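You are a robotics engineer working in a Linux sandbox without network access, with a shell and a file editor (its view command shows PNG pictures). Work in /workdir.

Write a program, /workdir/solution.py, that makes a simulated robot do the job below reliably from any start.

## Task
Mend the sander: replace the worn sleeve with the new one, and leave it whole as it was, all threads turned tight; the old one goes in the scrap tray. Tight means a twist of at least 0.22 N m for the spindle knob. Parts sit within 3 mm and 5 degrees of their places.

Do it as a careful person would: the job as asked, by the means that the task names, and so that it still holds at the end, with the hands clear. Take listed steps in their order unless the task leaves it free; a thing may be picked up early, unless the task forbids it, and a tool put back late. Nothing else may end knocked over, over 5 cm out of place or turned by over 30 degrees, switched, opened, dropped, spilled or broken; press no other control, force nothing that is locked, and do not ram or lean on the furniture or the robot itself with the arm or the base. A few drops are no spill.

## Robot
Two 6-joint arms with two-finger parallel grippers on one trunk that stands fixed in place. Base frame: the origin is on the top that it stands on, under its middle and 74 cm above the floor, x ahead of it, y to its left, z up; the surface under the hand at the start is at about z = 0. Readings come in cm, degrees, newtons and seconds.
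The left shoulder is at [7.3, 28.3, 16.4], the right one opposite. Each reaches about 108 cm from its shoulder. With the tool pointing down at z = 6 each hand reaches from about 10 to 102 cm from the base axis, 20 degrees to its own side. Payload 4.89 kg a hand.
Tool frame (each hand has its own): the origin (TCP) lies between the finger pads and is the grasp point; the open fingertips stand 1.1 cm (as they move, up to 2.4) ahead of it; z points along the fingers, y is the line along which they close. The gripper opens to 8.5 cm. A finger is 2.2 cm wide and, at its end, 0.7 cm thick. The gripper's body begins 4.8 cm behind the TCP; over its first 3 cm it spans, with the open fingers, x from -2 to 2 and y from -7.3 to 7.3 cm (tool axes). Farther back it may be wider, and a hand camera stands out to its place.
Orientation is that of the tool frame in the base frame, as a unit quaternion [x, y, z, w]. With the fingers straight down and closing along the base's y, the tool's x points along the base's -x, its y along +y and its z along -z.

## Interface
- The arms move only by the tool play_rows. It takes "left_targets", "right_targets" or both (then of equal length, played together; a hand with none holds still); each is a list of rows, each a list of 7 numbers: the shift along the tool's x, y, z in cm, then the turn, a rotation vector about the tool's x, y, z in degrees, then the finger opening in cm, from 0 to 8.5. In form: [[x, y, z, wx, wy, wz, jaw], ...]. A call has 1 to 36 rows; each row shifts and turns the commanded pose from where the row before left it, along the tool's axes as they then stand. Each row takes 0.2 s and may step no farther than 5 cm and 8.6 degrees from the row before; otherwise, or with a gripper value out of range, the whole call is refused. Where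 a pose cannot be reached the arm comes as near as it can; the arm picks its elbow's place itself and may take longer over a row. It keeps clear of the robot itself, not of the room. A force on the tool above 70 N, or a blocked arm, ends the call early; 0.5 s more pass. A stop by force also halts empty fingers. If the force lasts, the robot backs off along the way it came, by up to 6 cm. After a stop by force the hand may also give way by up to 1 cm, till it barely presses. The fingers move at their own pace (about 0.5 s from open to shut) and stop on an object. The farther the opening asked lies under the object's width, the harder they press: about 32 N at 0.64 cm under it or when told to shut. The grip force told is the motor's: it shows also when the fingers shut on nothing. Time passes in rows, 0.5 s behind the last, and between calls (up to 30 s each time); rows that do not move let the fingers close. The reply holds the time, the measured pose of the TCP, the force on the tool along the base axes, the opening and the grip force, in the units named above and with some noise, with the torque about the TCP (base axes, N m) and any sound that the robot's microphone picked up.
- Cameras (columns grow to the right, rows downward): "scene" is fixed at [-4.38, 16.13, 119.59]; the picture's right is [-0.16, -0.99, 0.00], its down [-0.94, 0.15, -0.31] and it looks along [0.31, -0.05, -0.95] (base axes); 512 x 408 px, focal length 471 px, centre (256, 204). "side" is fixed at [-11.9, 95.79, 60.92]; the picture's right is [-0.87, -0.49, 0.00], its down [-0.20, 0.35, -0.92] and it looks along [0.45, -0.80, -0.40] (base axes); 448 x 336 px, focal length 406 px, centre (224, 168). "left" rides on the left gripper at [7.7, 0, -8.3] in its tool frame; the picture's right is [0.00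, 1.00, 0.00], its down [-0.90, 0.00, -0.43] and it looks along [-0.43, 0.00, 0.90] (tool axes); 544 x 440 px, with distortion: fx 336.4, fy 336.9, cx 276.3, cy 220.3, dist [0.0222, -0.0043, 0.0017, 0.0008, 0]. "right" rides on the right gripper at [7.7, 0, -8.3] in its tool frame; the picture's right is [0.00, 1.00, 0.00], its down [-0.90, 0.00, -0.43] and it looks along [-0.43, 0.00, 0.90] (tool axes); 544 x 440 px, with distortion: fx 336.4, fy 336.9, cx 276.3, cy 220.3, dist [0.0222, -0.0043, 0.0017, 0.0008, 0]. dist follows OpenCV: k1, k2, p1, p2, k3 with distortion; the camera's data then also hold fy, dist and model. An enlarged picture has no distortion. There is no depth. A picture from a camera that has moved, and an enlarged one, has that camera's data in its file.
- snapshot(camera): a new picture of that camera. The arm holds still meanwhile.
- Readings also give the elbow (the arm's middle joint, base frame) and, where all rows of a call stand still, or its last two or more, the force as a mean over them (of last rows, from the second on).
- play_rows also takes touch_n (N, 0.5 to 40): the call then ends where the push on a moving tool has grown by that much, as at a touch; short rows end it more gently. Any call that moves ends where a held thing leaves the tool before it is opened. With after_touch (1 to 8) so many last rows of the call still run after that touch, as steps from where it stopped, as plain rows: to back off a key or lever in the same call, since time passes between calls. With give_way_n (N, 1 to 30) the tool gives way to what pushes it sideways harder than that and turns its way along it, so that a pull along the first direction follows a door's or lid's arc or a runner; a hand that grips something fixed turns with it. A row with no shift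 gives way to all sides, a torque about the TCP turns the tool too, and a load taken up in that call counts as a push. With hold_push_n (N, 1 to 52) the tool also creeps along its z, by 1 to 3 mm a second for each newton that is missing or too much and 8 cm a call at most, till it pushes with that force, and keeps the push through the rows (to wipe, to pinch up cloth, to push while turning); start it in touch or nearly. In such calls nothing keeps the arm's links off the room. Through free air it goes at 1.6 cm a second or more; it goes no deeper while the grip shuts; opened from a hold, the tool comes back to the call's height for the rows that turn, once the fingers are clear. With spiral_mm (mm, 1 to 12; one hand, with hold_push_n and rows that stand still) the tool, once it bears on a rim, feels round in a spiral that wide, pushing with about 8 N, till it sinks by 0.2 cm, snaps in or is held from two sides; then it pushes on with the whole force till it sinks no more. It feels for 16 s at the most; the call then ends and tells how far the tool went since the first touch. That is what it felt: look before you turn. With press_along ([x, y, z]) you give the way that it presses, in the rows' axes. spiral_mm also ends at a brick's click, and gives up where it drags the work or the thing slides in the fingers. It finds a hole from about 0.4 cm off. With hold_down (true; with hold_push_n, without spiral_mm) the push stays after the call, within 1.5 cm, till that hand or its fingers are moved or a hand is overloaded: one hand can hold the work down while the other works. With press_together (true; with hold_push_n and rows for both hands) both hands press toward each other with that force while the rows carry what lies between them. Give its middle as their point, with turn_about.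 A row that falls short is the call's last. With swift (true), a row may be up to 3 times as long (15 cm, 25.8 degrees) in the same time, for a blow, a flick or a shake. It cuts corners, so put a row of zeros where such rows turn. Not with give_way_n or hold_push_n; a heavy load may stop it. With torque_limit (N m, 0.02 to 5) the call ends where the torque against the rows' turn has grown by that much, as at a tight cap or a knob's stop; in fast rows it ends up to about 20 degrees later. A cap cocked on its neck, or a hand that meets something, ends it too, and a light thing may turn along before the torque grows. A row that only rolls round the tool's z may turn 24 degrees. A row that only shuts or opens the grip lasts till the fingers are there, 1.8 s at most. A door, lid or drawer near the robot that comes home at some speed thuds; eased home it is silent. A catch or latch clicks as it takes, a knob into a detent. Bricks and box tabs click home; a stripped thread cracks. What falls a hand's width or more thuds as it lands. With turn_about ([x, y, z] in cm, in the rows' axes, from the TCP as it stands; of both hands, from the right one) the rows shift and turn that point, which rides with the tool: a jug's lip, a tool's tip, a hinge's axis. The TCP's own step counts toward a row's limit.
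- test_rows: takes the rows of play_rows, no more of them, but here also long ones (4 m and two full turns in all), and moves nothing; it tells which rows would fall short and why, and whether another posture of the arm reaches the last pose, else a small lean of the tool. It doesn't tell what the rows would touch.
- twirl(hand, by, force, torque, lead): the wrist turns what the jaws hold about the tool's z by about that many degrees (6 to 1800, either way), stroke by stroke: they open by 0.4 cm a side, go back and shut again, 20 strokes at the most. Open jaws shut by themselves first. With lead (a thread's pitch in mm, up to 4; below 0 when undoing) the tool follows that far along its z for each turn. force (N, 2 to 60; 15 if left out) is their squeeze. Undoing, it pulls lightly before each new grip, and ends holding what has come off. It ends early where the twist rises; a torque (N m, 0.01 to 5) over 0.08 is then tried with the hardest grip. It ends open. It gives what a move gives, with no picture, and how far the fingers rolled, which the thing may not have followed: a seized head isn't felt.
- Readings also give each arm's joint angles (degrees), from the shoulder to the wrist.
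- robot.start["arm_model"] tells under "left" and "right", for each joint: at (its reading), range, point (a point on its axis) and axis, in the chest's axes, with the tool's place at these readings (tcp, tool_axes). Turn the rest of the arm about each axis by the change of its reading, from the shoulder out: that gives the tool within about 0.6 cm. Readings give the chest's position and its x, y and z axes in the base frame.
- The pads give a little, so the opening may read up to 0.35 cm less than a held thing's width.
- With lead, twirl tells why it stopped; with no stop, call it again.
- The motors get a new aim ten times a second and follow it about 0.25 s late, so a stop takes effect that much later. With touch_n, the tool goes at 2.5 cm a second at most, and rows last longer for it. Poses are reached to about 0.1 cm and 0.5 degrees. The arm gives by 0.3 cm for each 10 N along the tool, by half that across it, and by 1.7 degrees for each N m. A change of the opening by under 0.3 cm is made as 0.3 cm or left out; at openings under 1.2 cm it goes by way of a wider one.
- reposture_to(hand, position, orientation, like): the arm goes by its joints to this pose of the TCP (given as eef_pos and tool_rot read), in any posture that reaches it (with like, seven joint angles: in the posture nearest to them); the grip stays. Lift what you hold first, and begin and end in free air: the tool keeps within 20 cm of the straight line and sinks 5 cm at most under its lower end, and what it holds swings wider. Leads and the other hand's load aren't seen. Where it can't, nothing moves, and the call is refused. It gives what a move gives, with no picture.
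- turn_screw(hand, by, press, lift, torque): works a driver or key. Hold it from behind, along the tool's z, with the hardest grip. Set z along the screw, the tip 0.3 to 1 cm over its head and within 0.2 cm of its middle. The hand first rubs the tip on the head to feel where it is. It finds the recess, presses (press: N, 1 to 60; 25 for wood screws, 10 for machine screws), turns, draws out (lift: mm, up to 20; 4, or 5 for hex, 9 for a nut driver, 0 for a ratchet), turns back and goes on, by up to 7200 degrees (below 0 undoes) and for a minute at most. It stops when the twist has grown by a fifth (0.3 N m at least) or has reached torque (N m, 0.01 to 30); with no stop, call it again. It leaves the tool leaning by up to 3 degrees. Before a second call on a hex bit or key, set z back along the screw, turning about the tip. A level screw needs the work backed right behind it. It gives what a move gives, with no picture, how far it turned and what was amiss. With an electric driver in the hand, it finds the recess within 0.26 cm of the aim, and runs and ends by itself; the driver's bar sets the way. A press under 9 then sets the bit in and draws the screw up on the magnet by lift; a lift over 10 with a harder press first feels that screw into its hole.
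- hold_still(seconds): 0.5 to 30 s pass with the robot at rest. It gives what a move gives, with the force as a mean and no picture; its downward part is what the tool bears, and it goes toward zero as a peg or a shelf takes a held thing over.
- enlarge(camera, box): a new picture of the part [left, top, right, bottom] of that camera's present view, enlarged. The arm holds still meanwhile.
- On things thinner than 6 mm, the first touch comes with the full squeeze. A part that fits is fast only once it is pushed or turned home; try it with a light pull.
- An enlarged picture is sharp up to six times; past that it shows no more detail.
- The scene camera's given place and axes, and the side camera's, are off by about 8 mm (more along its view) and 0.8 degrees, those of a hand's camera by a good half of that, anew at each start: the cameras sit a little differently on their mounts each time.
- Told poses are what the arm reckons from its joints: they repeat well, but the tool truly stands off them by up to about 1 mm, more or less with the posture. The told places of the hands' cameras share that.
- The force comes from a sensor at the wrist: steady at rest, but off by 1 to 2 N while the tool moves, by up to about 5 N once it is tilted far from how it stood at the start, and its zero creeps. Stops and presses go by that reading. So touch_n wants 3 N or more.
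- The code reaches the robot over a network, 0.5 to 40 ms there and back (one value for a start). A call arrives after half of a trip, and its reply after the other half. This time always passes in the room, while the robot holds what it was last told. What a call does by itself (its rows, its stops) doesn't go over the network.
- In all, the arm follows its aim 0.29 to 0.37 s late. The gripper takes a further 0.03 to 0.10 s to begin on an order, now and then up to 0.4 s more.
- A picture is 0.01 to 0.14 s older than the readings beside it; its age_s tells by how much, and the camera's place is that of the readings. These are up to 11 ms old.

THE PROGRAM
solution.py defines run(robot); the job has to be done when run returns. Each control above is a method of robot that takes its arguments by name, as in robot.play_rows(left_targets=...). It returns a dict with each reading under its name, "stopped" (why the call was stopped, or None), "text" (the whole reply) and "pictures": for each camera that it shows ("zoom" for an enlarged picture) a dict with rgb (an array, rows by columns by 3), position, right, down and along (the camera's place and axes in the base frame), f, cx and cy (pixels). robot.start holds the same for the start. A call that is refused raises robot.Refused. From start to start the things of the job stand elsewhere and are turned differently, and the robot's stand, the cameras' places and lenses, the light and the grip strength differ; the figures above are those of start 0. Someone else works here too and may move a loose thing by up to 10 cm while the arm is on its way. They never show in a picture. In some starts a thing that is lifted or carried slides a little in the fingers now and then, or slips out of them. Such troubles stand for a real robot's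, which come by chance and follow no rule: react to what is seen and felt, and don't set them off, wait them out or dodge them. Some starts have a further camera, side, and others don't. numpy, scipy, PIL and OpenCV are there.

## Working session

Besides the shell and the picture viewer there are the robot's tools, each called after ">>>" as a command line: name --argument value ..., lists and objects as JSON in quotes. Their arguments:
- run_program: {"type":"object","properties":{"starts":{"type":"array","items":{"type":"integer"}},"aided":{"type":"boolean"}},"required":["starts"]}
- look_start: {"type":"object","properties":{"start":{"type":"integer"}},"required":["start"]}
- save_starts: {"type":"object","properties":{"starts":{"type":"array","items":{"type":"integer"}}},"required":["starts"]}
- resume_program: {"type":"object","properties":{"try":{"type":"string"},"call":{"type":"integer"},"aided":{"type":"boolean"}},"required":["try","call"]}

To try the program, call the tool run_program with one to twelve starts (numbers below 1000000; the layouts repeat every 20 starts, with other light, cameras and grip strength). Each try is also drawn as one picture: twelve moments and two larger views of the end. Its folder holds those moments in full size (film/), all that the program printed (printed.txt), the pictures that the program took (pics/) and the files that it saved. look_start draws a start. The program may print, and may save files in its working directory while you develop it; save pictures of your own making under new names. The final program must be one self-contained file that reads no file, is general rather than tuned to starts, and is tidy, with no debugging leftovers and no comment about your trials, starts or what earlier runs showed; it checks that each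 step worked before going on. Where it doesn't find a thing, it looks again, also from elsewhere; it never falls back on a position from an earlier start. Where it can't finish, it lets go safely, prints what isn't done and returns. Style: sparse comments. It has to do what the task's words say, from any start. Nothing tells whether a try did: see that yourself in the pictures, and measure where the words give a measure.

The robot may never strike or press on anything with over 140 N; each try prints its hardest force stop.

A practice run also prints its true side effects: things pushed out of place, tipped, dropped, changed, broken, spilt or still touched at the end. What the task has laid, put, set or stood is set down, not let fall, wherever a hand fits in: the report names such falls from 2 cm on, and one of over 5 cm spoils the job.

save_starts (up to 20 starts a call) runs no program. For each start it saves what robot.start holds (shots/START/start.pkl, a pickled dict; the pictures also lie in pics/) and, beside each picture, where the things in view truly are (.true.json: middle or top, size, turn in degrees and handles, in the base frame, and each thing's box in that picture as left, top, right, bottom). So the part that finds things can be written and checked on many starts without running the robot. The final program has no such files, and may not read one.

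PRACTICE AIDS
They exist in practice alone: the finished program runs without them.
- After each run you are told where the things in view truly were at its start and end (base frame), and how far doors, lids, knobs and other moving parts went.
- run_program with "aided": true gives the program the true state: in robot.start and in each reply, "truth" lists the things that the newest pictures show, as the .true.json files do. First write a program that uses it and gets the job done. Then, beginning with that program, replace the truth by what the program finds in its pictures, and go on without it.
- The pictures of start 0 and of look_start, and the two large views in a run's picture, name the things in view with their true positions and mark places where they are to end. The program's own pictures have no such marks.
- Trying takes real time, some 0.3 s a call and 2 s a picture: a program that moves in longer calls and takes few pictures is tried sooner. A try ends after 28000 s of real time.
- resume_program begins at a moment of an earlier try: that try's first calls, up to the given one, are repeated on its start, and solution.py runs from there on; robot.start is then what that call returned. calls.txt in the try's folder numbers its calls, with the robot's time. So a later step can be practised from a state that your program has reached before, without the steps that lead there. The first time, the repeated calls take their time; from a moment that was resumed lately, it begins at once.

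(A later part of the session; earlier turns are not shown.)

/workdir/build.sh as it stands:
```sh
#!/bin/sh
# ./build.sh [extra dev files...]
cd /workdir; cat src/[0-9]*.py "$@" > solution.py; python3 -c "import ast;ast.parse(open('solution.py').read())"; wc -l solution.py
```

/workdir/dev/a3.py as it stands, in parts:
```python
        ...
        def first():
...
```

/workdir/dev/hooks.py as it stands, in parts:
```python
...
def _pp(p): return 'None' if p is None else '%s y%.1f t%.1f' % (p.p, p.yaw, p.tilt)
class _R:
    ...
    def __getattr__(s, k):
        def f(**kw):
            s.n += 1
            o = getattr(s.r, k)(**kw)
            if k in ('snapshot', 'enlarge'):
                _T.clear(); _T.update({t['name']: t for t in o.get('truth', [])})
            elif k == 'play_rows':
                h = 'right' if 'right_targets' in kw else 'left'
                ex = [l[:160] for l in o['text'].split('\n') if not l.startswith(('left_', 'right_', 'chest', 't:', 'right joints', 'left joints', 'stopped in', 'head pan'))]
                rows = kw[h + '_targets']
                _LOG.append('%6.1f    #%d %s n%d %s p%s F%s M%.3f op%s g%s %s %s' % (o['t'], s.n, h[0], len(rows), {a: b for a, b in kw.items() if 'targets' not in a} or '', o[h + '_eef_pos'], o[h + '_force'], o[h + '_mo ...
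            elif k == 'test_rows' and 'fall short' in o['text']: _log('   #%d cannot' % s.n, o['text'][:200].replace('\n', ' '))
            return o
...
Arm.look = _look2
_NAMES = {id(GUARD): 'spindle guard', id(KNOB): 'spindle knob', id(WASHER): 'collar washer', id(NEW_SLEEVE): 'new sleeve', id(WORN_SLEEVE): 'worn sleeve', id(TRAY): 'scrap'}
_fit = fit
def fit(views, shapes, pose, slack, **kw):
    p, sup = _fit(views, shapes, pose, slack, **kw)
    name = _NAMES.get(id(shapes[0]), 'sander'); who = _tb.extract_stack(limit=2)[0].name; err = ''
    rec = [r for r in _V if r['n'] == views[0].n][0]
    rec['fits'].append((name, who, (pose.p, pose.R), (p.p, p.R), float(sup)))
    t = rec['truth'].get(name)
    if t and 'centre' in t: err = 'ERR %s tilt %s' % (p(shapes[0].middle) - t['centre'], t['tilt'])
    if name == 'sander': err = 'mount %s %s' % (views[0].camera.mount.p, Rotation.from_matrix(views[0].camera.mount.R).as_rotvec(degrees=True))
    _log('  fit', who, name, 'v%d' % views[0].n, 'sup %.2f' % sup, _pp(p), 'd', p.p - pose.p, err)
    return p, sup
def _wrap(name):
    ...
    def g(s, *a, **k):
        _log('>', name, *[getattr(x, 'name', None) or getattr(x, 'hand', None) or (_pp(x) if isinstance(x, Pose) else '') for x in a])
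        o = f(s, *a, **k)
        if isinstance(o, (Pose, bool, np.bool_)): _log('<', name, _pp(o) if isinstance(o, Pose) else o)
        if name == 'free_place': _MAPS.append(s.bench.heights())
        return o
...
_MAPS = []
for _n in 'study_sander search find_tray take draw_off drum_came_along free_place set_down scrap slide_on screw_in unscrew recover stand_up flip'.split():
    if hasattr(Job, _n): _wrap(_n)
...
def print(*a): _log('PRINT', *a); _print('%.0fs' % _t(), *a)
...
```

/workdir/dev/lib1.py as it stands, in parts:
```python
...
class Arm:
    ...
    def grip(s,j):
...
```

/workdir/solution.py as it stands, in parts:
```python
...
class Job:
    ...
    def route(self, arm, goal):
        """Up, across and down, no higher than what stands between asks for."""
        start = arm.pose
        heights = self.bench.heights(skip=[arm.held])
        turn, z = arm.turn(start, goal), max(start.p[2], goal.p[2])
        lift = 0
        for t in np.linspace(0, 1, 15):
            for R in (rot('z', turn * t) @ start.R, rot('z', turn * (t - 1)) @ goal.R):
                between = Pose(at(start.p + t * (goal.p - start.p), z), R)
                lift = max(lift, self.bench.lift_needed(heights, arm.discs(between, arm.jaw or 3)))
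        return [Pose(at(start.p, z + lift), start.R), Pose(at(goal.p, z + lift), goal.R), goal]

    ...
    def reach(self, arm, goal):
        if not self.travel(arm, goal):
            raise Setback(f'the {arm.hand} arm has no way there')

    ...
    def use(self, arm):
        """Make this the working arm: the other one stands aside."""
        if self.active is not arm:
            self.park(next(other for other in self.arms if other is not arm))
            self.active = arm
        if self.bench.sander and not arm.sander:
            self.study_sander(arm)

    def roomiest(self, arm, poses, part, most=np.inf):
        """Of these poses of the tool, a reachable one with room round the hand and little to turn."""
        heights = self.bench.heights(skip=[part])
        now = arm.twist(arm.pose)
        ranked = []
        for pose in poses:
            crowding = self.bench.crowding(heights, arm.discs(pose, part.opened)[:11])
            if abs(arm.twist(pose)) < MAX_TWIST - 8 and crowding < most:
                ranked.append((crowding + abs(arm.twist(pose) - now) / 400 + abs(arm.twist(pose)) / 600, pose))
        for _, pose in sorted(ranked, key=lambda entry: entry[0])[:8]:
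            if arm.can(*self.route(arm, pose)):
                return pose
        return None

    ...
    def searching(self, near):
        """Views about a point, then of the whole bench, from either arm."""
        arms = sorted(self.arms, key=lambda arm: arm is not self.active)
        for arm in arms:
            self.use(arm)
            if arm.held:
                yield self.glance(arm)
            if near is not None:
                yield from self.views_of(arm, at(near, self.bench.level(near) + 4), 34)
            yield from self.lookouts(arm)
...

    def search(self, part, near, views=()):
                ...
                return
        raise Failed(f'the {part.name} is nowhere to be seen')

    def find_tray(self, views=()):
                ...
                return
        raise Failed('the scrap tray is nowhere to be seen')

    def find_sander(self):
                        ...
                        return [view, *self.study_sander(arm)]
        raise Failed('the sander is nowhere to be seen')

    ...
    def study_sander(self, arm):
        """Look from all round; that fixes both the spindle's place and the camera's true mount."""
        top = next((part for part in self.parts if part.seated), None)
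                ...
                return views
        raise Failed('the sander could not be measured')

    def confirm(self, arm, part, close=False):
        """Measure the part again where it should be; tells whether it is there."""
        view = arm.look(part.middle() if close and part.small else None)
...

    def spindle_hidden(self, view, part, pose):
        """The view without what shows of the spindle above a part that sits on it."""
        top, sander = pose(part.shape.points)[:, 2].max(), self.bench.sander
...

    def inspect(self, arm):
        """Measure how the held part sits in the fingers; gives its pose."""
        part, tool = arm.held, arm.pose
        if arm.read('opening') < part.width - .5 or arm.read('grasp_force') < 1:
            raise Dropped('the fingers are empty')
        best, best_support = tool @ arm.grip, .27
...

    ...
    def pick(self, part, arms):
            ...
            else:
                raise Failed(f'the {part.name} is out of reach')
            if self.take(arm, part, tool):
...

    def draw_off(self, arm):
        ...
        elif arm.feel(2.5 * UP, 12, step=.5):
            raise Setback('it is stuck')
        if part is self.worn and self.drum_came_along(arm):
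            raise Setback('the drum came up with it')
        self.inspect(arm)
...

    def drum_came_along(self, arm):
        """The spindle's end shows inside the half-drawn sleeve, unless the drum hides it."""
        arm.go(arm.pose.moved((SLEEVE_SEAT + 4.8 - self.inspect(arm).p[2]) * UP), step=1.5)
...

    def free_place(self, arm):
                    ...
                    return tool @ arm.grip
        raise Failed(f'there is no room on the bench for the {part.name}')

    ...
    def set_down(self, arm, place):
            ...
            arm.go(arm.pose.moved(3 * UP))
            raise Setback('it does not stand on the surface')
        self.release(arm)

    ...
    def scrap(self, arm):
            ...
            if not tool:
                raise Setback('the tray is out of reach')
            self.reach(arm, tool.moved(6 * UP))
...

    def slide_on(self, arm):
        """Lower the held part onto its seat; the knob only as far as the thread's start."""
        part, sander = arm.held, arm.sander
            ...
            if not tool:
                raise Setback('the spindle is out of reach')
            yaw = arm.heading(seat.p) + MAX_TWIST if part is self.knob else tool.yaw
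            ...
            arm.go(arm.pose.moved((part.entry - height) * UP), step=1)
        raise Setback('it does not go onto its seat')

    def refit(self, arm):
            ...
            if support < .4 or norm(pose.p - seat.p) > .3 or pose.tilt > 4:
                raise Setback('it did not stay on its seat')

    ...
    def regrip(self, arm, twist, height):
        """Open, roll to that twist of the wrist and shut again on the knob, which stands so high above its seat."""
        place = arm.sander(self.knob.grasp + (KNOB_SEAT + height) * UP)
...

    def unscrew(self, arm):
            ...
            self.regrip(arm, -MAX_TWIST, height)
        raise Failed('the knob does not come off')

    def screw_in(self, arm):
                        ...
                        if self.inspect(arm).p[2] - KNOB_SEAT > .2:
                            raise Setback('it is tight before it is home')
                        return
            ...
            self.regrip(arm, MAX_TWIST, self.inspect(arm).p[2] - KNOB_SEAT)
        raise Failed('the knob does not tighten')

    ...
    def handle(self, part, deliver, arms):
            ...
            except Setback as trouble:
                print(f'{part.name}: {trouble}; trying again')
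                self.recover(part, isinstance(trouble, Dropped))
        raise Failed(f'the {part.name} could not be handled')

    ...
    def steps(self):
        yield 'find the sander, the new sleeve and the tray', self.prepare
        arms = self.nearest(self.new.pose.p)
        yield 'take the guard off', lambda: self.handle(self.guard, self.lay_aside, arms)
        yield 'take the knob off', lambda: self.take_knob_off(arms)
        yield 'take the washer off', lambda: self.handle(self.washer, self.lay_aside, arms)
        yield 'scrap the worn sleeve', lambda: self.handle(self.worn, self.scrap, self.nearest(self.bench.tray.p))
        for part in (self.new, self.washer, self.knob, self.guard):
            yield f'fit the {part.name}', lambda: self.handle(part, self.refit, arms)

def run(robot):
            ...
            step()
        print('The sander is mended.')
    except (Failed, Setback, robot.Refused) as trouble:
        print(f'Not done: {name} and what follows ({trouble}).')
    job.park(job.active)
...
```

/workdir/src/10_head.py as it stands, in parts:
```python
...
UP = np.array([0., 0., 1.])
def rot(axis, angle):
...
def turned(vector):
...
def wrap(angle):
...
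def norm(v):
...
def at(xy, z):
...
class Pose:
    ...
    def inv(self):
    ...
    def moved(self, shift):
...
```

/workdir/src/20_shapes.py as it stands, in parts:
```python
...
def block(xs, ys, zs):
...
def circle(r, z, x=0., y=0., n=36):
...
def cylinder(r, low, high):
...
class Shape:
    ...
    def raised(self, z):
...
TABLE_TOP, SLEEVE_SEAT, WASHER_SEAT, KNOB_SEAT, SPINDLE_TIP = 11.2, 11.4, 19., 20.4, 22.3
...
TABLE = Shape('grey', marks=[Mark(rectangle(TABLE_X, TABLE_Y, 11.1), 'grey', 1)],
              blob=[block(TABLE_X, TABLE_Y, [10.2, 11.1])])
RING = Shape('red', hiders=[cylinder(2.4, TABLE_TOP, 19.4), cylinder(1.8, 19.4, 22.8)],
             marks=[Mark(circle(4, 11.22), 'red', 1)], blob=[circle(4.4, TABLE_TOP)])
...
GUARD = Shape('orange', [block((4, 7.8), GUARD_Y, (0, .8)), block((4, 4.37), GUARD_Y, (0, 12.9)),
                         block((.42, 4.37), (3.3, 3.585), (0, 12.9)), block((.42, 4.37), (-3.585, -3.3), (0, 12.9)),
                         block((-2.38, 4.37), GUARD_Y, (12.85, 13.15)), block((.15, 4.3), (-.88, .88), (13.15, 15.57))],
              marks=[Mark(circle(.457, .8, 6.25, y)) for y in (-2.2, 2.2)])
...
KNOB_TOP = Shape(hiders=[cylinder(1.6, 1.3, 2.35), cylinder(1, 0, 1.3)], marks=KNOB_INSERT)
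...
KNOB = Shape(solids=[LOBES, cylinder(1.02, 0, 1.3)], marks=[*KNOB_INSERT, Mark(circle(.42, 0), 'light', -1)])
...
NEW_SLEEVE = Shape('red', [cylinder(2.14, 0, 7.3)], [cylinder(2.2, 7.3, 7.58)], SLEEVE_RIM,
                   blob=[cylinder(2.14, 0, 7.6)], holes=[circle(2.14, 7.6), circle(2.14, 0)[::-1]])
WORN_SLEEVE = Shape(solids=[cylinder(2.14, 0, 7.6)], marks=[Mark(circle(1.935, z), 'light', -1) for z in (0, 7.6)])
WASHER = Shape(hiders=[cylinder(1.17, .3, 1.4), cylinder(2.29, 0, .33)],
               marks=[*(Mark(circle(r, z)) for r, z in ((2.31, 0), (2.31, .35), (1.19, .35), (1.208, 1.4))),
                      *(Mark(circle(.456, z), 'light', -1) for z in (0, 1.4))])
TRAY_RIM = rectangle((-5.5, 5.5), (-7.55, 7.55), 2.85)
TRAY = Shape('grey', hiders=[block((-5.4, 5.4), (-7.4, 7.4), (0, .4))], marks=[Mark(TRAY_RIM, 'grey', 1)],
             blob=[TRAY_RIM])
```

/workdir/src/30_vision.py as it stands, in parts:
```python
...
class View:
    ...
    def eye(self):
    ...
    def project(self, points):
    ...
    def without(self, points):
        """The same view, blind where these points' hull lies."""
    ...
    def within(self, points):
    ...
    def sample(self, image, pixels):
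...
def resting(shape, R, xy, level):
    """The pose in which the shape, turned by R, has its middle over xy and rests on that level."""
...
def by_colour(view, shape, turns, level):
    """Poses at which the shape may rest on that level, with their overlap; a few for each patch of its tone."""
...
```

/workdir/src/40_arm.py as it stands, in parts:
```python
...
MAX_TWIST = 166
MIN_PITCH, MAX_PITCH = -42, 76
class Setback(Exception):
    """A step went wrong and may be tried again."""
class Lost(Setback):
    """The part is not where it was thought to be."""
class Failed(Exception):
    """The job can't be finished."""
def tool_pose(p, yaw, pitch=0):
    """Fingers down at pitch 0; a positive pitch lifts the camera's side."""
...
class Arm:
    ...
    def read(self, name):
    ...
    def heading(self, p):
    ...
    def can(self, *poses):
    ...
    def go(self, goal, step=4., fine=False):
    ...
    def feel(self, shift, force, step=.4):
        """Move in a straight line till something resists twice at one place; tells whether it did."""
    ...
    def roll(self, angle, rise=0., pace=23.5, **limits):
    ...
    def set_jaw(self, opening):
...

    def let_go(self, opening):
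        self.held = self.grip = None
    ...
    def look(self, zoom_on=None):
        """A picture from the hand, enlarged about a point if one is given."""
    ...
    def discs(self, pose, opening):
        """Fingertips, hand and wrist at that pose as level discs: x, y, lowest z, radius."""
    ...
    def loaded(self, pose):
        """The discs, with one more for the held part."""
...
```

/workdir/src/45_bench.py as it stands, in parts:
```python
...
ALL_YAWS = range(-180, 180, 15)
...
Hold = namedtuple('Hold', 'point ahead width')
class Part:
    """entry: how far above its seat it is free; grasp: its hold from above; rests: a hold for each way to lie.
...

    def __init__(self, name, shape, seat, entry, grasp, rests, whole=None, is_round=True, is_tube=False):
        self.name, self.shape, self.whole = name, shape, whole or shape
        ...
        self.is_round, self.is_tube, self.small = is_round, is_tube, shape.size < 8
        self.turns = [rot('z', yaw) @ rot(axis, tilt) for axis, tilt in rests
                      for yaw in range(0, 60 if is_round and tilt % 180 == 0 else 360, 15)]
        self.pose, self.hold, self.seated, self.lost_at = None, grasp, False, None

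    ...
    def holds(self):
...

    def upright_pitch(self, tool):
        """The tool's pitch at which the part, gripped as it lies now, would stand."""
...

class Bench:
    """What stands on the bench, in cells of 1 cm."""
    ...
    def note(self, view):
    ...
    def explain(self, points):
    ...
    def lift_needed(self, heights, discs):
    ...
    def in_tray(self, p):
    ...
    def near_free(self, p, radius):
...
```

```bash
cd /workdir && python3 - <<'EOF'
def sub(path, a, b):
    s = open(path).read(); assert s.count(a) == 1, (path, a, s.count(a)); open(path, 'w').write(s.replace(a, b))
B='src/45_bench.py'
sub(B,'''whole=None, is_round=True, is_tube=False):''','''whole=None, spins=(0,), is_round=True, is_tube=False):''')
sub(B,'''        self.turns = [rot('z', yaw) @ rot(axis, tilt) for axis, tilt in rests
                      for yaw in range(0, 60 if is_round and tilt % 180 == 0 else 360, 15)]
''','''        self.turns = [rot('z', yaw) @ rot(axis, tilt) @ rot('z', spin) for axis, tilt in rests for spin in spins
                      for yaw in ([0] if is_round and tilt % 180 == 0 else ALL_YAWS)]
''')
s=open(B).read()
i=s.index("    def upright_pitch"); j=s.index("class Bench:")
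s=s[:i]+'''    def upright_pitch(self, grip):
        """The tool's pitch at which the part would stand."""
        period = 180 if self.is_tube else 360
        lowest = (MIN_PITCH + MAX_PITCH - period) / 2
        return (grip.inv.pitch - lowest) % period + lowest

    def awkwardness(self, tool):
        if not self.askew:
            return 0
        upright = self.upright_pitch(tool.inv @ self.pose)
        reached = np.clip(upright, MIN_PITCH + 4, MAX_PITCH - 6)
        return abs(upright - reached) / 2 + (tool.pitch / 40) ** 2 + (reached / 60) ** 2

    def attitudes(self, grip, pitch_now):
        """Ways to set the held part down, from upright to how it lies now; only a small part may topple."""
        if not self.askew:
            return [np.eye(3)]
        upright, hinge = self.upright_pitch(grip), rot('z', grip.inv.yaw)[:, 1]
        pitches = [pitch for pitch in np.arange(upright, pitch_now, np.copysign(3, pitch_now - upright))
                   if MIN_PITCH <= pitch <= MAX_PITCH and (self.small or abs(pitch - upright) < 10)]
        return [turned(np.radians(pitch - grip.inv.pitch) * hinge) for pitch in (*pitches, pitch_now)]


'''+s[j:]
open(B,'w').write(s)
sub('src/40_arm.py','''    def let_go(self, opening):''','''    def back_off(self, distance=5):
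        self.go(self.pose @ Pose(-distance * UP), step=1.5)

    def let_go(self, opening):''')
EOF
cat > src/50_job.py <<'EOF'


# ---------------------------------------------------------------- the job

PITCH = .125
TIGHT = .36
SLEEVE_GRIP = 4.
NUDGES = [(0, 0), (0, 0), (.13, 0), (-.13, 0), (0, .13), (0, -.13), (.2, .2), (-.2, -.2), (.2, -.2), (-.2, .2)]


def make_parts():
    head, tube, collar, disc = (Hold((0, 0, z), ahead, width) for z, ahead, width in
                                ((1.8, 1.5, 3.35), (3.8, .8, 4.15), (1.5, 1.9, 2.35), (.15, 1.5, 4.6)))
    guard = Part('guard', GUARD, TABLE_TOP, 2.3, Hold((2.2, 0, 15.8), 0, 1.75), is_round=False, rests={
        ('y', 0): Hold((2.2, 0, 14.8), 1, 1.75),
        ('y', 103): Hold((1.8, 0, 7.5), .6, 7.15), ('y', -78): Hold((3, 0, 7.5), .6, 7.15),
        ('x', 90): Hold((2.4, 2.7, 7.5), .8, 3.95), ('x', -90): Hold((2.4, -2.7, 7.5), .8, 3.95)})
    knob = Part('knob', KNOB_TOP, KNOB_SEAT, 2.3, Hold((0, 0, 3.2), 0, 3.35),
                {('y', tilt): head for tilt in (0, 62, 90, 180)}, whole=KNOB, spins=(0, 20, 40))
    washer = Part('washer', WASHER, WASHER_SEAT, 3.7, Hold((0, 0, 2.9), 0, 2.35),
                  {('y', 0): collar, ('y', 30): disc, ('y', 150): disc, ('y', 180): disc})
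    sleeves = (Part(name, shape, SLEEVE_SEAT, 8, Hold((0, 0, 7.8), 0, 4.15),
                    {('y', tilt): tube for tilt in (0, 68, 90)}, is_tube=True)
               for name, shape in (('worn sleeve', WORN_SLEEVE), ('new sleeve', NEW_SLEEVE)))
    return [guard, knob, washer, *sleeves]


class Job:
    def __init__(self, robot):
        readings = dict(robot.start)
        self.arms = [Arm(robot, hand, readings) for hand in ('right', 'left')]
        self.active = None
        self.parts = self.guard, self.knob, self.washer, self.worn, self.new = make_parts()
        self.bench = Bench(self.parts)

    # ---- moving about

    def route(self, arm, goal):
        """Up, across and down, no higher than what stands between asks for."""
        heights, start = self.bench.heights(skip=arm.held), arm.pose
        z = max(start.p[2], goal.p[2])
        up, across = (Pose(at(pose.p, z), pose.R) for pose in (start, goal))
        lift = max(0, *(self.bench.lift_needed(heights, arm.loaded(pose)) for pose in arm.way(up, across, 3, 20)))
        return [up.moved(lift * UP), across.moved(lift * UP), goal]

    def travel(self, arm, goal):
        up, across, _ = self.route(arm, goal)
        for extra in (0, 8, 16):
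            if arm.can(up.moved(extra * UP), across.moved(extra * UP), goal):
                for pose in (up.moved(extra * UP), across.moved(extra * UP), goal):
                    arm.go(pose)
                return True
        return False

    def reach(self, arm, goal):
        if not self.travel(arm, goal):
            raise Setback(f'the {arm.hand} arm has no way there')

    def park(self, arm):
        place = at(arm.base * [1, 1.05] + [32, 0], 48)
        if norm(arm.pose.p - place) > 3:
            self.reach(arm, tool_pose(place, arm.heading(place) + np.clip(arm.twist(arm.pose), -90, 90)))

    def use(self, arm):
        """Make this the working arm: the other one stands aside."""
        if self.active is not arm:
            self.park(next(other for other in self.arms if other is not arm))
            self.active = arm
        if arm.sander:
            self.set_sander(arm.sander)
        elif self.bench.sander:
            self.study_sander(arm)

    def roomiest(self, arm, poses, part, most=np.inf, cost=lambda pose: 0):
        """Of these poses of the tool, a reachable one with room round the hand and little to turn."""
        heights = self.bench.heights(skip=part)
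        now = arm.twist(arm.pose)
        ranked = []
        for pose in poses:
            crowding, twist = self.bench.crowding(heights, arm.discs(pose, part.opened)), arm.twist(pose)
            if abs(twist) < MAX_TWIST - 8 and crowding < most:
                ranked.append((crowding + cost(pose) + abs(twist - now) / 400 + abs(twist) / 600, pose))
        for _, pose in sorted(ranked, key=lambda entry: entry[0])[:12]:
            if arm.can(*self.route(arm, pose @ Pose(-5 * UP)), pose):
                return pose
        return None

    # ---- looking for things

    def glance(self, arm):
        view = arm.look()
        if arm.held:
            return view.without((arm.pose @ arm.grip)(arm.held.whole.points))
        if arm.sander:
            self.bench.note(view)
        return view

    def views_of(self, arm, point, height):
        """Views of a point from a few sides."""
        now = np.clip(arm.twist(arm.pose), -70, 70)
        for twist in (0, 90, -90):
            yaw = arm.heading(point) + wrap(now + twist)
            back = rot('z', yaw)[:, 0] * (.3 * (height + 8.3) - 7.7)
            pose = tool_pose(point + height * UP - back, yaw)
            lift = self.bench.lift_needed(self.bench.heights(skip=arm.held), arm.loaded(pose))
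            if self.travel(arm, pose.moved(max(lift, 0) * UP)):
                yield self.glance(arm)

    def lookouts(self, arm):
        side = np.sign(arm.base[1])
        for x, y, yaw in ((30, 2, 0), (34, 28, 0), (34, 26, -140), (48, 12, -90), (46, 40, 90), (50, 0, -170)):
            if self.travel(arm, tool_pose([x, side * y, 48], side * yaw)):
                yield self.glance(arm)

    def searching(self, near):
        """Views about a point, then of the whole bench, from either arm."""
        arms = sorted(self.arms, key=lambda arm: arm is not self.active)
        for arm in arms:
            self.use(arm)
            if arm.held:
                yield self.glance(arm)
            if near is not None:
                yield from self.views_of(arm, at(near, self.bench.level(near) + 4), 34)
            yield from self.lookouts(arm)
            if arm.held:
                return

    def unblocked(self, view, level):
        """The view without the parts and the bits of the sander that may hide a loose thing on that level."""
        for part in self.parts:
            if part.pose:
                view = view.without(part.pose(part.whole.points))
        view = view.without(self.bench.sander(cylinder(2.3, TABLE_TOP, SPINDLE_TIP)))
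        return view.without(self.bench.sander(TABLE.points * [1.03, 1.03, 1])) if level < TABLE_TOP else view

    def sightings(self, view, shape, turns):
        """Poses at which a loose thing of this shape may lie, with their scores, the likeliest first."""
        bench, found = self.bench, []
        finder = by_edges if shape.tone == 'any' else by_colour
        for level in (0, TABLE_TOP):
            shown = self.unblocked(view, level)
            if level and shape.tone == 'red':
                shown = shown.without(bench.sander(RING.blob[0]))
            for score, pose in finder(shown, shape, turns, level):
                middle = pose(shape.middle)
                if abs(bench.level(middle) - level) < 1 and (level or bench.near_free(middle, 14) > .2):
                    found.append((score, pose))
        return sorted(found, key=lambda entry: -entry[0])

    def close_views(self, part, point):
        arm = self.active
        for view in itertools.islice(self.views_of(arm, point, 11 + part.whole.size), 2):
            yield view, arm.look(zoom_on=point) if part.small else view

    def examine(self, part, point):
        """Look closely at a point; tells whether the part lies there."""
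        views, starts, span = [], [], part.whole.size / 2 + 2.5
        for view, close in self.close_views(part, point):
            views.append(self.unblocked(close, point[2]))
            around = view.within(point + block(*[(-span, span)] * 3))
            poses = [pose for _, pose in self.sightings(around, part.whole, part.turns)
                     if norm(part.middle(pose) - point) < span]
            for tilt in {round(pose.tilt) for pose in poses}:
                starts += [pose for pose in poses if round(pose.tilt) == tilt][:3]
        fits = [fit(views, [part.whole], pose, (.5, .5, .3, 6, 6, 10), (20, 12, 8, 5, 3, 2, 2)) for pose in starts]
        pose, support = max(fits, key=lambda entry: entry[1], default=(None, 0))
        if support > (.45 if part.small else .55):
            part.pose = pose
            self.bench.explain(pose(part.whole.points))
        return part.pose is not None

    def on_spindle(self, part):
        """Tells whether the part sits on its seat or on the way there."""
        seat = self.bench.sander.moved(part.seat * UP)
        views = [close for _, close in self.close_views(part, part.middle(seat))]
        starts = [seat.moved(height * UP) for height in np.arange(0, part.entry + 1, .6) if views]
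        fits = [fit([self.spindle_hidden(view, part, pose) for view in views], [part.shape], pose,
                    (.2, .2, .4, 3, 3, 3)) for pose in starts]
        pose, support = max(fits, key=lambda entry: entry[1], default=(None, 0))
        if support > .5 and norm((pose.p - seat.p)[:2]) < .8:
            part.pose, part.seated = pose, True
        return part.seated

    def locate(self, part, near, views=()):
        """Tells whether the part was found: at the point, else round it, else anywhere on the bench."""
        bench, ruled_out = self.bench, []
        if near is not None:
            if norm(near[:2] - bench.sander(part.shape.middle)[:2]) < 2.5 and self.on_spindle(part):
                return True
            if self.examine(part, at(near, bench.level(near) + part.shape.middle[2])):
                return True
        for view in itertools.chain(views, self.searching(near)):
            spots = [part.middle(pose) for _, pose in self.sightings(view, part.whole, part.turns)]
            for _ in range(2):
                spots = [spot for spot in spots
                         if all(arm is not self.active or norm(spot - other) > 3 for arm, other in ruled_out)]
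                if spots:
                    if self.examine(part, spots[0]):
                        return True
                    ruled_out.append((self.active, spots[0]))
        return False

    def search(self, part, near, views=()):
        part.pose, part.seated = None, False
        if not self.locate(part, near, views):
            raise Failed(f'the {part.name} is nowhere to be seen')

    def find_tray(self, views=()):
        near = self.bench.tray.p if self.bench.tray else None
        for view in itertools.chain(views, self.searching(near)):
            for overlap, pose in self.sightings(view, TRAY, [rot('z', yaw) for yaw in range(0, 180, 15)]):
                pose, support = fit([self.unblocked(view, 0)], [TRAY], pose, (1, 1, .15, 1.5, 1.5, 10))
                if overlap > .82 and support > .6 and pose.p[2] < 1:
                    self.bench.tray = pose
                    self.bench.explain(pose(TRAY_RIM))
                    return
        raise Failed('the scrap tray is nowhere to be seen')

    def find_sander(self):
        for arm in self.arms:
            self.use(arm)
            for view in self.lookouts(arm):
                for overlap, pose in by_colour(view, GUARD, [rot('z', yaw) for yaw in ALL_YAWS], TABLE_TOP):
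                    pose, support = fit([view], [GUARD], pose, (1, 1, .5, 1, 1, 10))
                    if overlap > .75 and support > .6:
                        self.bench.sander = sander = Pose(at(pose.p, 0), rot('z', pose.yaw))
                        for part in (self.guard, self.knob, self.washer, self.worn):
                            part.pose, part.seated = sander.moved(part.seat * UP), True
                        return [view, *self.study_sander(arm)]
        raise Failed('the sander is nowhere to be seen')

    def set_sander(self, pose):
        for part in self.parts:
            if part.seated:
                part.pose = pose @ self.bench.sander.inv @ part.pose
        self.bench.sander = pose

    def study_sander(self, arm):
        """Look from all round; that fixes both the spindle's place and the camera's true mount."""
        top = next((part for part in self.parts if part.seated), None)
        shapes = [TABLE] + ([] if top is self.guard else [RING])
        if top and top is not self.washer:
            shapes.append(top.shape.raised(top.seat))
        sander, views, close = self.bench.sander, [], []
        way = -1 if arm.twist(arm.pose) > 0 else 1
        for height in (36 if top is self.guard else 29, 42):
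            for twist, extra in ((-150, 0), (-50, 4), (50, 0), (150, 4)):
                place = at(sander([2 if top is self.guard else 0, 0, 0]), height + extra)
                if self.travel(arm, tool_pose(place, arm.heading(place) + way * twist)):
                    views.append(self.glance(arm))
                    if top is self.knob:
                        close.append(arm.look(zoom_on=sander([0, 0, 21])))
            way = -way
            if len(views) < 3:
                continue
            loose = dict(slack=(1, 1, 0, 0, 0, 2), mount_slack=(.5, .5, .7, .6, .6, .6))
            pose, support = fit(views, shapes, sander, reaches=(24, 16, 12, 8, 5, 3), **loose)
            pose, support = fit(views + close, shapes, pose, reaches=(5, 3, 2, 2), **loose)
            if support > .55:
                arm.sander = pose
                self.set_sander(pose)
                for view in views:
                    self.bench.note(view)
                return views
        raise Failed('the sander could not be measured')

    def confirm(self, arm, part, close=False):
        """Measure the part again where it should be; tells whether it is there."""
        view = arm.look(part.middle() if close and part.small else None)
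        pose, support = fit([view], [part.seen], part.pose, (.5, .5, .1, 1, 1, 4))
        there = support > (.35 if part.askew else .5)
        if there:
            part.pose = pose
        return there

    def spindle_hidden(self, view, part, pose):
        """The view without what shows of the spindle above a part that sits on it."""
        top, sander = pose(part.shape.points)[:, 2].max(), self.bench.sander
        if top < SPINDLE_TIP and norm((pose.p - sander.p)[:2]) < 1:
            return view.without(sander(cylinder(.6, top, SPINDLE_TIP)))
        return view

    def inspect(self, arm):
        """Measure how the held part sits in the fingers; gives its pose."""
        part, tool = arm.held, arm.pose
        if arm.read('opening') < part.hold.width - .5 or arm.read('grasp_force') < 1:
            raise Lost('the fingers are empty')
        best, best_support = tool @ arm.grip, .27
        expected = best
        view = self.spindle_hidden(arm.look(part.middle(expected) if part.small else None), part, expected)
        for slide in np.array([0, 1, -1, 2, -2, 3, 4, 5, 6, -3]) * (.2 if part.small else .4):
            pose, support = fit([view], [part.seen], expected.moved(-slide * UP), (.3, .1, .5, 1, 3, 2), axes=tool.R)
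            if support > best_support + .08:
                best, best_support = pose, support
            if support > .62:
                break
        arm.grip, part.pose = tool.inv @ best, best
        return best

    # ---- taking and putting

    def close_on(self, arm, part):
        arm.set_jaw(SLEEVE_GRIP if part.is_tube else 0)
        if abs(arm.read('opening') - part.hold.width) > .45 or arm.read('grasp_force') < 2:
            raise Lost('it did not come between the fingers')
        arm.held, arm.grip = part, arm.pose.inv @ part.pose
        self.inspect(arm)

    def take(self, arm, part, tool):
        arm.set_jaw(part.opened)
        self.reach(arm, tool @ Pose(-5 * UP))
        if not part.seated:
            before = part.pose
            if not self.confirm(arm, part):
                raise Lost('it has moved')
            turn = turned(Rotation.from_matrix(part.pose.R @ before.R.T).as_rotvec() * UP)
            tool = Pose(part.pose(part.hold.point) + turn @ (tool.p - before(part.hold.point)), turn @ tool.R)
        aim = part.middle()
        arm.go(tool @ Pose(-4.5 * UP), fine=True)
        if arm.feel(4.4 * tool.R[:, 2], 6, step=.5):
            raise Lost("something is in the fingers' way")
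        arm.go(tool, fine=True)
        if not (part.seated or self.confirm(arm, part, close=True)) or norm(part.middle() - aim) > .5:
            raise Lost('it has moved')
        self.close_on(arm, part)

    def pick(self, part, arms):
        for part.hold, arm in itertools.product(part.holds(), arms):
            self.use(arm)
            if part is self.knob and part.seated:
                place = part.pose(part.grasp.point)
                tool = tool_pose(place, arm.heading(place) - MAX_TWIST)
            else:
                grasps = part.grasps(self.bench.level(part.middle()))
                tool = self.roomiest(arm, grasps, part, cost=part.awkwardness)
            if tool:
                self.take(arm, part, tool)
                self.draw_off(arm) if part.seated else arm.go(arm.pose.moved(2 * UP), step=1)
                self.inspect(arm)
                return arm
        raise Failed(f'the {part.name} is out of reach')

    def draw_off(self, arm):
        part = arm.held
        if part is self.knob:
            self.unscrew(arm)
        elif arm.feel(2.5 * UP, 12, step=.5):
            raise Setback('it is stuck')
        if part is self.worn and self.drum_came_along(arm):
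            raise Setback('the drum came up with it')
        arm.go(arm.pose.moved((part.seat + part.entry + 1 - self.inspect(arm).p[2]) * UP), step=1.5)
        part.seated = False
        if part is self.guard:
            arm.go(arm.pose.moved(10 * arm.sander.R[:, 0]))

    def drum_came_along(self, arm):
        """The spindle's end shows inside the half-drawn sleeve, unless the drum hides it."""
        arm.go(arm.pose.moved((SLEEVE_SEAT + 4.8 - self.inspect(arm).p[2]) * UP), step=1.5)
        view = arm.look(zoom_on=arm.sander(SPINDLE_TIP * UP))
        end, around = (view.sample(view.tones['light'], view.project(arm.sander(circle(r, SPINDLE_TIP)))[None])
                       for r in (.2, .8))
        return np.percentile(end, 75) - np.median(around) < .5

    def places(self, arm, radius):
        """Free spots on the bench for something of that radius, near the sander and with room round them."""
        part, bench = arm.held, self.bench
        room = cv2.distanceTransform((bench.heights(skip=part) == 0).astype(np.uint8), cv2.DIST_L2, 5) - radius
        from_base = norm(bench.xy - arm.base)
        cost = norm(bench.xy - bench.sander.p[:2]) + .3 * np.maximum(from_base - 45, 0)
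        cost -= np.minimum(room, 6) * (3 if part.askew else 1)
        for other in self.parts:
            if other is not part and other.pose and not other.seated:
                cost += 2 * np.maximum(15 - norm(bench.xy - other.middle()[:2]), 0)
        cost[(room < 1.5) | (from_base < 29) | (from_base > 65) | (bench.xy[..., 0] < 15) | (norm(bench.xy) < 24)] = np.inf
        while np.isfinite(cost.min()):
            xy = bench.xy[np.unravel_index(cost.argmin(), cost.shape)]
            cost[norm(bench.xy - xy) < 4] = np.inf
            yield xy

    def free_place(self, arm):
        """A pose on the bench for the held part, as upright as the hand can make it."""
        part = arm.held
        for attitude, most in itertools.product(part.attitudes(arm.grip, arm.pose.pitch), (1.5, 6)):
            radius = norm(((part.whole.points - part.whole.middle) @ attitude.T)[:, :2]).max()
            for xy in itertools.islice(self.places(arm, radius), 25):
                tool = self.roomiest(arm, self.holding(arm, xy, 0, attitude), part, most)
                if tool:
                    return tool @ arm.grip
        raise Failed(f'there is no room on the bench for the {part.name}')

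    def holding(self, arm, xy, level, attitude=np.eye(3)):
        """Poses of the tool that rest the held part on that level."""
        return [resting(arm.held.whole, rot('z', yaw) @ attitude, xy, level) @ arm.grip.inv for yaw in ALL_YAWS]

    def set_down(self, arm, place):
        part = arm.held
        self.reach(arm, place.moved(3 * UP) @ arm.grip.inv)
        self.inspect(arm)
        arm.go(place.moved(1.2 * UP) @ arm.grip.inv, step=1)
        arm.feel(-1.8 * UP, 3.5, step=.3)
        if abs(self.inspect(arm)(part.whole.points)[:, 2].min() - self.bench.level(place.p)) > .45:
            self.bench.free[norm(self.bench.xy - part.middle()[:2]) < 3] = False
            arm.go(arm.pose.moved(3 * UP))
            raise Setback('it does not stand on the surface')
        self.release(arm)
        if part.askew or not self.confirm(arm, part):
            self.search(part, part.middle())

    def release(self, arm):
        arm.let_go(arm.held.opened)
        arm.back_off()

    def lay_aside(self, arm):
        self.set_down(arm, self.free_place(arm))

    def scrap(self, arm):
        bench, attitude = self.bench, self.worn.attitudes(arm.grip, arm.pose.pitch)[-1]
        for _ in range(4):
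            tool = self.roomiest(arm, self.holding(arm, bench.tray.p[:2], .4, attitude), self.worn)
            if not tool:
                raise Setback('the tray is out of reach')
            self.reach(arm, tool.moved(6 * UP))
            turn, aim = (tool @ arm.grip).R, bench.tray.p
            self.inspect(arm)
            pose, support = fit([self.glance(arm)], [TRAY], bench.tray, (1, 1, .1, 0, 0, 5), (20, 12, 8, 5, 3, 2))
            if support > .5:
                bench.tray = pose
            else:
                self.find_tray()
            if norm(bench.tray.p - aim) < 1:
                break
        self.set_down(arm, resting(WORN_SLEEVE, turn, bench.tray.p[:2], .4))
        if not bench.in_tray(self.worn.middle()):
            raise Setback('it is not in the tray')

    def slide_on(self, arm):
        """Lower the held part onto its seat; the knob only as far as the thread's start."""
        part, sander = arm.held, arm.sander
        seat = sander.moved(part.seat * UP)
        if part.is_round:
            tool = self.roomiest(arm, self.holding(arm, seat.p[:2], part.seat + part.entry), part)
            if not tool:
                raise Setback('the spindle is out of reach')
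            yaw = arm.heading(seat.p) + MAX_TWIST if part is self.knob else tool.yaw
            seat = Pose(seat.p, rot('z', yaw - arm.grip.inv.yaw))
        entry = seat.moved(part.entry * UP)
        if part is self.guard:
            self.reach(arm, entry.moved(sander.R @ [10, 0, 1]) @ arm.grip.inv)
            self.inspect(arm)
            arm.go(entry.moved(UP) @ arm.grip.inv, step=2)
        else:
            self.reach(arm, entry.moved(1.5 * UP) @ arm.grip.inv)
        for nudge in NUDGES:
            self.inspect(arm)
            arm.go(entry.moved(at(nudge, 0)) @ arm.grip.inv, step=1, fine=True)
            arm.feel(-(part.entry + .4) * UP, 4.5, step=.4)
            height = self.inspect(arm).p[2] - seat.p[2]
            if height < (1.25 if part is self.knob else .22):
                part.seated = True
                return
            arm.go(arm.pose.moved((part.entry - height) * UP), step=1)
        raise Setback('it does not go onto its seat')

    def refit(self, arm):
        part = arm.held
        self.slide_on(arm)
        if part is self.knob:
            self.screw_in(arm)
        self.release(arm)
        if part is not self.washer:
            seat = arm.sander.moved(part.seat * UP)
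            pose, support = fit([self.spindle_hidden(arm.look(), part, seat)], [part.shape], part.pose,
                                (.3, .3, .3, 1, 1, 2))
            if support < .4 or norm(pose.p - seat.p) > .3 or pose.tilt > 4:
                raise Lost('it did not stay on its seat')

    # ---- the knob's thread

    def regrip(self, arm, twist, height):
        """Open, roll to that twist of the wrist and shut again on the knob, which stands so high above its seat."""
        self.knob.pose = arm.sander.moved((KNOB_SEAT + height) * UP)
        place = self.knob.pose(self.knob.grasp.point)
        arm.let_go(4.4)
        arm.roll(twist - arm.twist(arm.pose))
        arm.go(tool_pose(place, arm.heading(place) + twist), fine=True)
        self.close_on(arm, self.knob)

    def unscrew(self, arm):
        stroke = 2 * MAX_TWIST
        for _ in range(14):
            arm.roll(stroke, rise=PITCH * stroke / 360)
            height = self.inspect(arm).p[2] - KNOB_SEAT
            if height > .5 and not arm.feel(.6 * UP, 5, step=.15):
                return
            self.regrip(arm, -MAX_TWIST, height)
        raise Failed('the knob does not come off')

    def screw_in(self, arm):
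        for _ in range(16):
            height = self.inspect(arm).p[2] - KNOB_SEAT
            stroke, idle = arm.twist(arm.pose) + MAX_TWIST, arm.read('moment')[2]
            pace = 23.5 if height > .3 else 8
            if arm.roll(-stroke, rise=-PITCH * stroke / 360, pace=pace, torque_limit=.12):
                while arm.twist(arm.pose) > 2 - MAX_TWIST:
                    torque = arm.read('moment')[2] - idle
                    if torque > TIGHT:
                        if self.inspect(arm).p[2] - KNOB_SEAT > .2:
                            raise Setback('it is tight before it is home')
                        return
                    arm.roll(-1.5 if torque > .06 else -8)
            self.regrip(arm, MAX_TWIST, self.inspect(arm).p[2] - KNOB_SEAT)
        raise Failed('the knob does not tighten')

    # ---- the whole

    def put_back(self, arm):
        """Be rid of the held part: on its seat if it is still on the sander, else on the bench."""
        part = arm.held
        if part.seated:
            arm.feel(-((arm.pose @ arm.grip).p[2] - part.seat + .3) * UP, 4.5)
            self.inspect(arm)
            self.release(arm)
        else:
            self.lay_aside(arm)

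    def recover(self, part):
        """Get to where the hand is empty and the places of the part and of its neighbours are known."""
        arm = self.active
        if arm.held:
            self.put_back(arm)
        elif part.lost_at is not None:
            arm.set_jaw(part.opened)
            arm.back_off()
            self.search(part, part.lost_at)
            part.lost_at = None
            for other in self.parts:
                if other is not part and not other.seated and norm(other.middle() - part.middle()) < 18:
                    self.search(other, other.middle())

    def handle(self, part, deliver, arms):
        for _ in range(10):
            try:
                self.recover(part)
                arm = self.pick(part, arms)
                if not part.askew or part is self.worn:
                    return deliver(arm)
                self.lay_aside(arm)
            except Setback as trouble:
                print(f'{part.name}: {trouble}; trying again')
                arm = self.active
                if isinstance(trouble, Lost):
                    part.lost_at = part.middle(arm.pose @ arm.grip if arm.held else None)
                    arm.held = arm.grip = None
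        raise Failed(f'the {part.name} could not be handled')

    def nearest(self, point):
        return sorted(self.arms, key=lambda arm: norm(arm.base - point[:2]))

    def prepare(self):
        views = self.find_sander()
        self.bench.note(views[0])
        views += itertools.islice(self.lookouts(self.active), 1, 3)
        self.search(self.new, None, views)
        self.find_tray(views)

    def take_knob_off(self, arms):
        self.use(arms[0])
        self.study_sander(arms[0])
        self.handle(self.knob, self.lay_aside, arms)

    def steps(self):
        yield 'find the sander, the new sleeve and the tray', self.prepare
        arms = self.nearest(self.new.pose.p)
        yield 'take the guard off', lambda: self.handle(self.guard, self.lay_aside, arms)
        yield 'take the knob off', lambda: self.take_knob_off(arms)
        yield 'take the washer off', lambda: self.handle(self.washer, self.lay_aside, arms)
        yield 'scrap the worn sleeve', lambda: self.handle(self.worn, self.scrap, self.nearest(self.bench.tray.p))
        for part in (self.new, self.washer, self.knob, self.guard):
            yield f'fit the {part.name}', lambda: self.handle(part, self.refit, arms)

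    def lower(self, arm):
        arm.feel(-arm.pose.p[2] * UP, 4.5)
        self.release(arm)


def run(robot):
    job, troubles = Job(robot), (Failed, Setback, robot.Refused)
    try:
        for name, step in job.steps():
            step()
        print('The sander is mended.')
    except troubles as trouble:
        print(f'Not done: {name} and what follows ({trouble}).')
    arm = job.active or job.arms[0]
    for way_out in (job.put_back, job.lower):
        with contextlib.suppress(*troubles):
            if arm.held:
                way_out(arm)
    with contextlib.suppress(*troubles):
        job.park(arm)
EOF
python3 - <<'EOF'
p='/workdir/dev/hooks.py'; s=open(p).read()
s=s.replace("id(KNOB): 'spindle knob',","id(KNOB): 'spindle knob', id(KNOB_TOP): 'spindle knob',")
s=s.replace("def fit(views, shapes, pose, slack, **kw):\n    p, sup = _fit(views, shapes, pose, slack, **kw)","def fit(views, shapes, pose, slack, *a, **kw):\n    p, sup = _fit(views, shapes, pose, slack, *a, **kw)")
s=s.replace("who = _tb.extract_stack(limit=2)[0].name","who = _tb.extract_stack(limit=2)[0].name")
s=s.replace("or (_pp(x) if isinstance(x, Pose) else '')","or (_pp(x) + ' pitch %.0f' % x.pitch if isinstance(x, Pose) else x if isinstance(x, np.ndarray) else '')")
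s=s.replace("unscrew recover stand_up flip","unscrew examine on_spindle put_back")
open(p,'w').write(s)
EOF
./build.sh dev/hooks.py
```

```text
1457 solution.py
```

>>> run_program --starts '[20,22,25,33]' --aided true

```text
start 20: the program ran to its end; ended at 444 s after 489 calls; force stops 0; side effects: none; picture: runs/017_start20/film.png
truly, at the start (base frame, cm): new sleeve middle [27.1, -17.9, 3.8], turned -77.0 degrees; collar washer middle [23.2, 6.0, 19.7], turned -90.0 degrees; spindle guard middle [25.9, 6.0, 19.0], turned -90.0 degrees; spindle knob middle [23.2, 6.0, 21.6], turned -90.0 degrees; worn sleeve middle [23.2, 6.0, 15.2], turned -90.0 degrees; scrap top [25.2, 31.0, 0.4], turned -87.0 degrees; leaflet middle [55.3, 41.1, 13.3], turned -85.0 degrees
truly, at the end (base frame, cm): rubber drum middle [23.2, 6.0, 15.2], turned -90.0 degrees; new sleeve middle [27.1, -17.9, 3.8], turned -77.0 degrees; collar washer middle [19.0, -14.9, 0.7], turned 0.0 degrees; spindle guard middle [42.9, 4.1, 7.8], turned -105.0 degrees; spindle knob middle [49.1, -9.9, 1.2], turned 9.0 degrees; worn sleeve middle [36.9, 22.2, 3.8], turned -48.0 degrees; scrap top [25.2, 31.0, 0.4], turned -87.0 degrees; leaflet middle [55.3, 41.1, 13.3], turned -85.0 degrees
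254s worn sleeve: the tray is out of reach; trying again
276s worn sleeve: the tray is out of reach; trying again
294s worn sleeve: the tray is out of reach; trying again
314s worn sleeve: the tray is out of reach; trying again
334s worn sleeve: the tray is out of reach; trying again
352s worn sleeve: the tray is out of reach; trying again
374s worn sleeve: the tray is out of reach; trying again
391s worn sleeve: the tray is out of reach; trying again
410s worn sleeve: the tray is out of reach; trying again
430s worn sleeve: the tray is out of reach; trying again
430s Not done: scrap the worn sleeve and what follows (the worn sleeve could not be handled).

start 22: the program ran to its end; ended at 423 s after 450 calls; force stops 0; side effects: sp worn is still touched; picture: runs/017_start22/film.png
truly, at the start (base frame, cm): new sleeve middle [19.3, -21.0, 3.8], turned 95.0 degrees; collar washer middle [23.2, 6.0, 19.7], turned -90.0 degrees; spindle guard middle [25.9, 6.0, 19.0], turned -90.0 degrees; spindle knob middle [23.2, 6.0, 21.6], turned -90.0 degrees; worn sleeve middle [23.2, 6.0, 15.2], turned -90.0 degrees; scrap top [25.2, 31.0, 0.4], turned -87.0 degrees
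truly, at the end (base frame, cm): rubber drum middle [23.2, 6.0, 15.2], turned -90.0 degrees; new sleeve middle [19.3, -21.0, 3.8], turned 95.0 degrees; collar washer middle [48.0, -10.1, 0.7], turned -150.0 degrees; spindle guard middle [33.0, -14.1, 7.8], turned -120.0 degrees; spindle knob middle [43.0, 4.0, 1.2], turned 41.0 degrees; worn sleeve middle [38.0, 44.0, 44.0], turned 72.0 degrees; scrap top [25.2, 31.0, 0.4], turned -87.0 degrees; leaflet middle [53.8, 46.0, 13.3], turned -88.0 degrees
263s worn sleeve: the tray is out of reach; trying again
288s worn sleeve: the tray is out of reach; trying again
306s worn sleeve: the tray is out of reach; trying again
322s worn sleeve: the tray is out of reach; trying again
340s worn sleeve: the tray is out of reach; trying again
363s worn sleeve: the tray is out of reach; trying again
379s worn sleeve: the tray is out of reach; trying again
400s worn sleeve: the tray is out of reach; trying again
417s worn sleeve: the tray is out of reach; trying again
418s worn sleeve: the fingers are empty; trying again
418s Not done: scrap the worn sleeve and what follows (the worn sleeve could not be handled).

start 25: the program ran to its end; ended at 127 s after 107 calls; force stops 0; side effects: none; picture: runs/017_start25/film.png
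truly, at the start (base frame, cm): new sleeve middle [38.8, -45.2, 3.8], turned -10.0 degrees; collar washer middle [28.2, -9.0, 19.7], turned -90.0 degrees; spindle guard middle [30.9, -9.0, 19.0], turned -90.0 degrees; spindle knob middle [28.2, -9.0, 21.6], turned -90.0 degrees; worn sleeve middle [28.2, -9.0, 15.2], turned -90.0 degrees; scrap top [30.2, 16.0, 0.4], turned -87.0 degrees
truly, at the end (base frame, cm): new sleeve middle [38.8, -45.2, 3.8], turned -10.0 degrees; collar washer middle [28.2, -9.0, 19.7], turned -90.0 degrees; spindle guard middle [18.8, -26.4, 3.6], turned -43.0 degrees; spindle knob middle [28.2, -9.0, 21.6], turned -90.0 degrees; worn sleeve middle [28.2, -9.0, 15.2], turned -90.0 degrees; scrap top [30.2, 16.0, 0.4], turned -87.0 degrees
73s guard: it slipped out of the fingers; trying again
120s Not done: take the guard off and what follows (the guard is out of reach).

start 33: the program ran to its end; ended at 535 s after 489 calls; force stops 0; side effects: none; picture: runs/017_start33/film.png
truly, at the start (base frame, cm): new sleeve middle [19.8, -20.7, 3.8], turned -130.0 degrees; collar washer middle [28.2, 6.0, 19.7], turned -90.0 degrees; spindle guard middle [30.9, 6.0, 19.0], turned -90.0 degrees; spindle knob middle [28.2, 6.0, 21.6], turned -90.0 degrees; worn sleeve middle [28.2, 6.0, 15.2], turned -90.0 degrees; scrap top [30.2, 31.0, 0.4], turned -87.0 degrees; leaflet middle [54.7, 45.0, 13.3], turned -86.0 degrees
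truly, at the end (base frame, cm): new sleeve middle [28.3, 6.0, 15.2], turned 95.0 degrees; collar washer middle [28.1, 6.0, 19.7], turned -95.0 degrees; spindle guard middle [31.0, 6.0, 19.0], turned -90.0 degrees; spindle knob middle [28.2, 6.0, 21.6], turned 98.0 degrees; worn sleeve middle [30.2, 30.9, 4.2], turned -44.0 degrees; scrap top [30.2, 31.0, 0.4], turned -87.0 degrees; leaflet middle [54.7, 45.0, 13.3], turned -86.0 degrees
529s The sander is mended.
```

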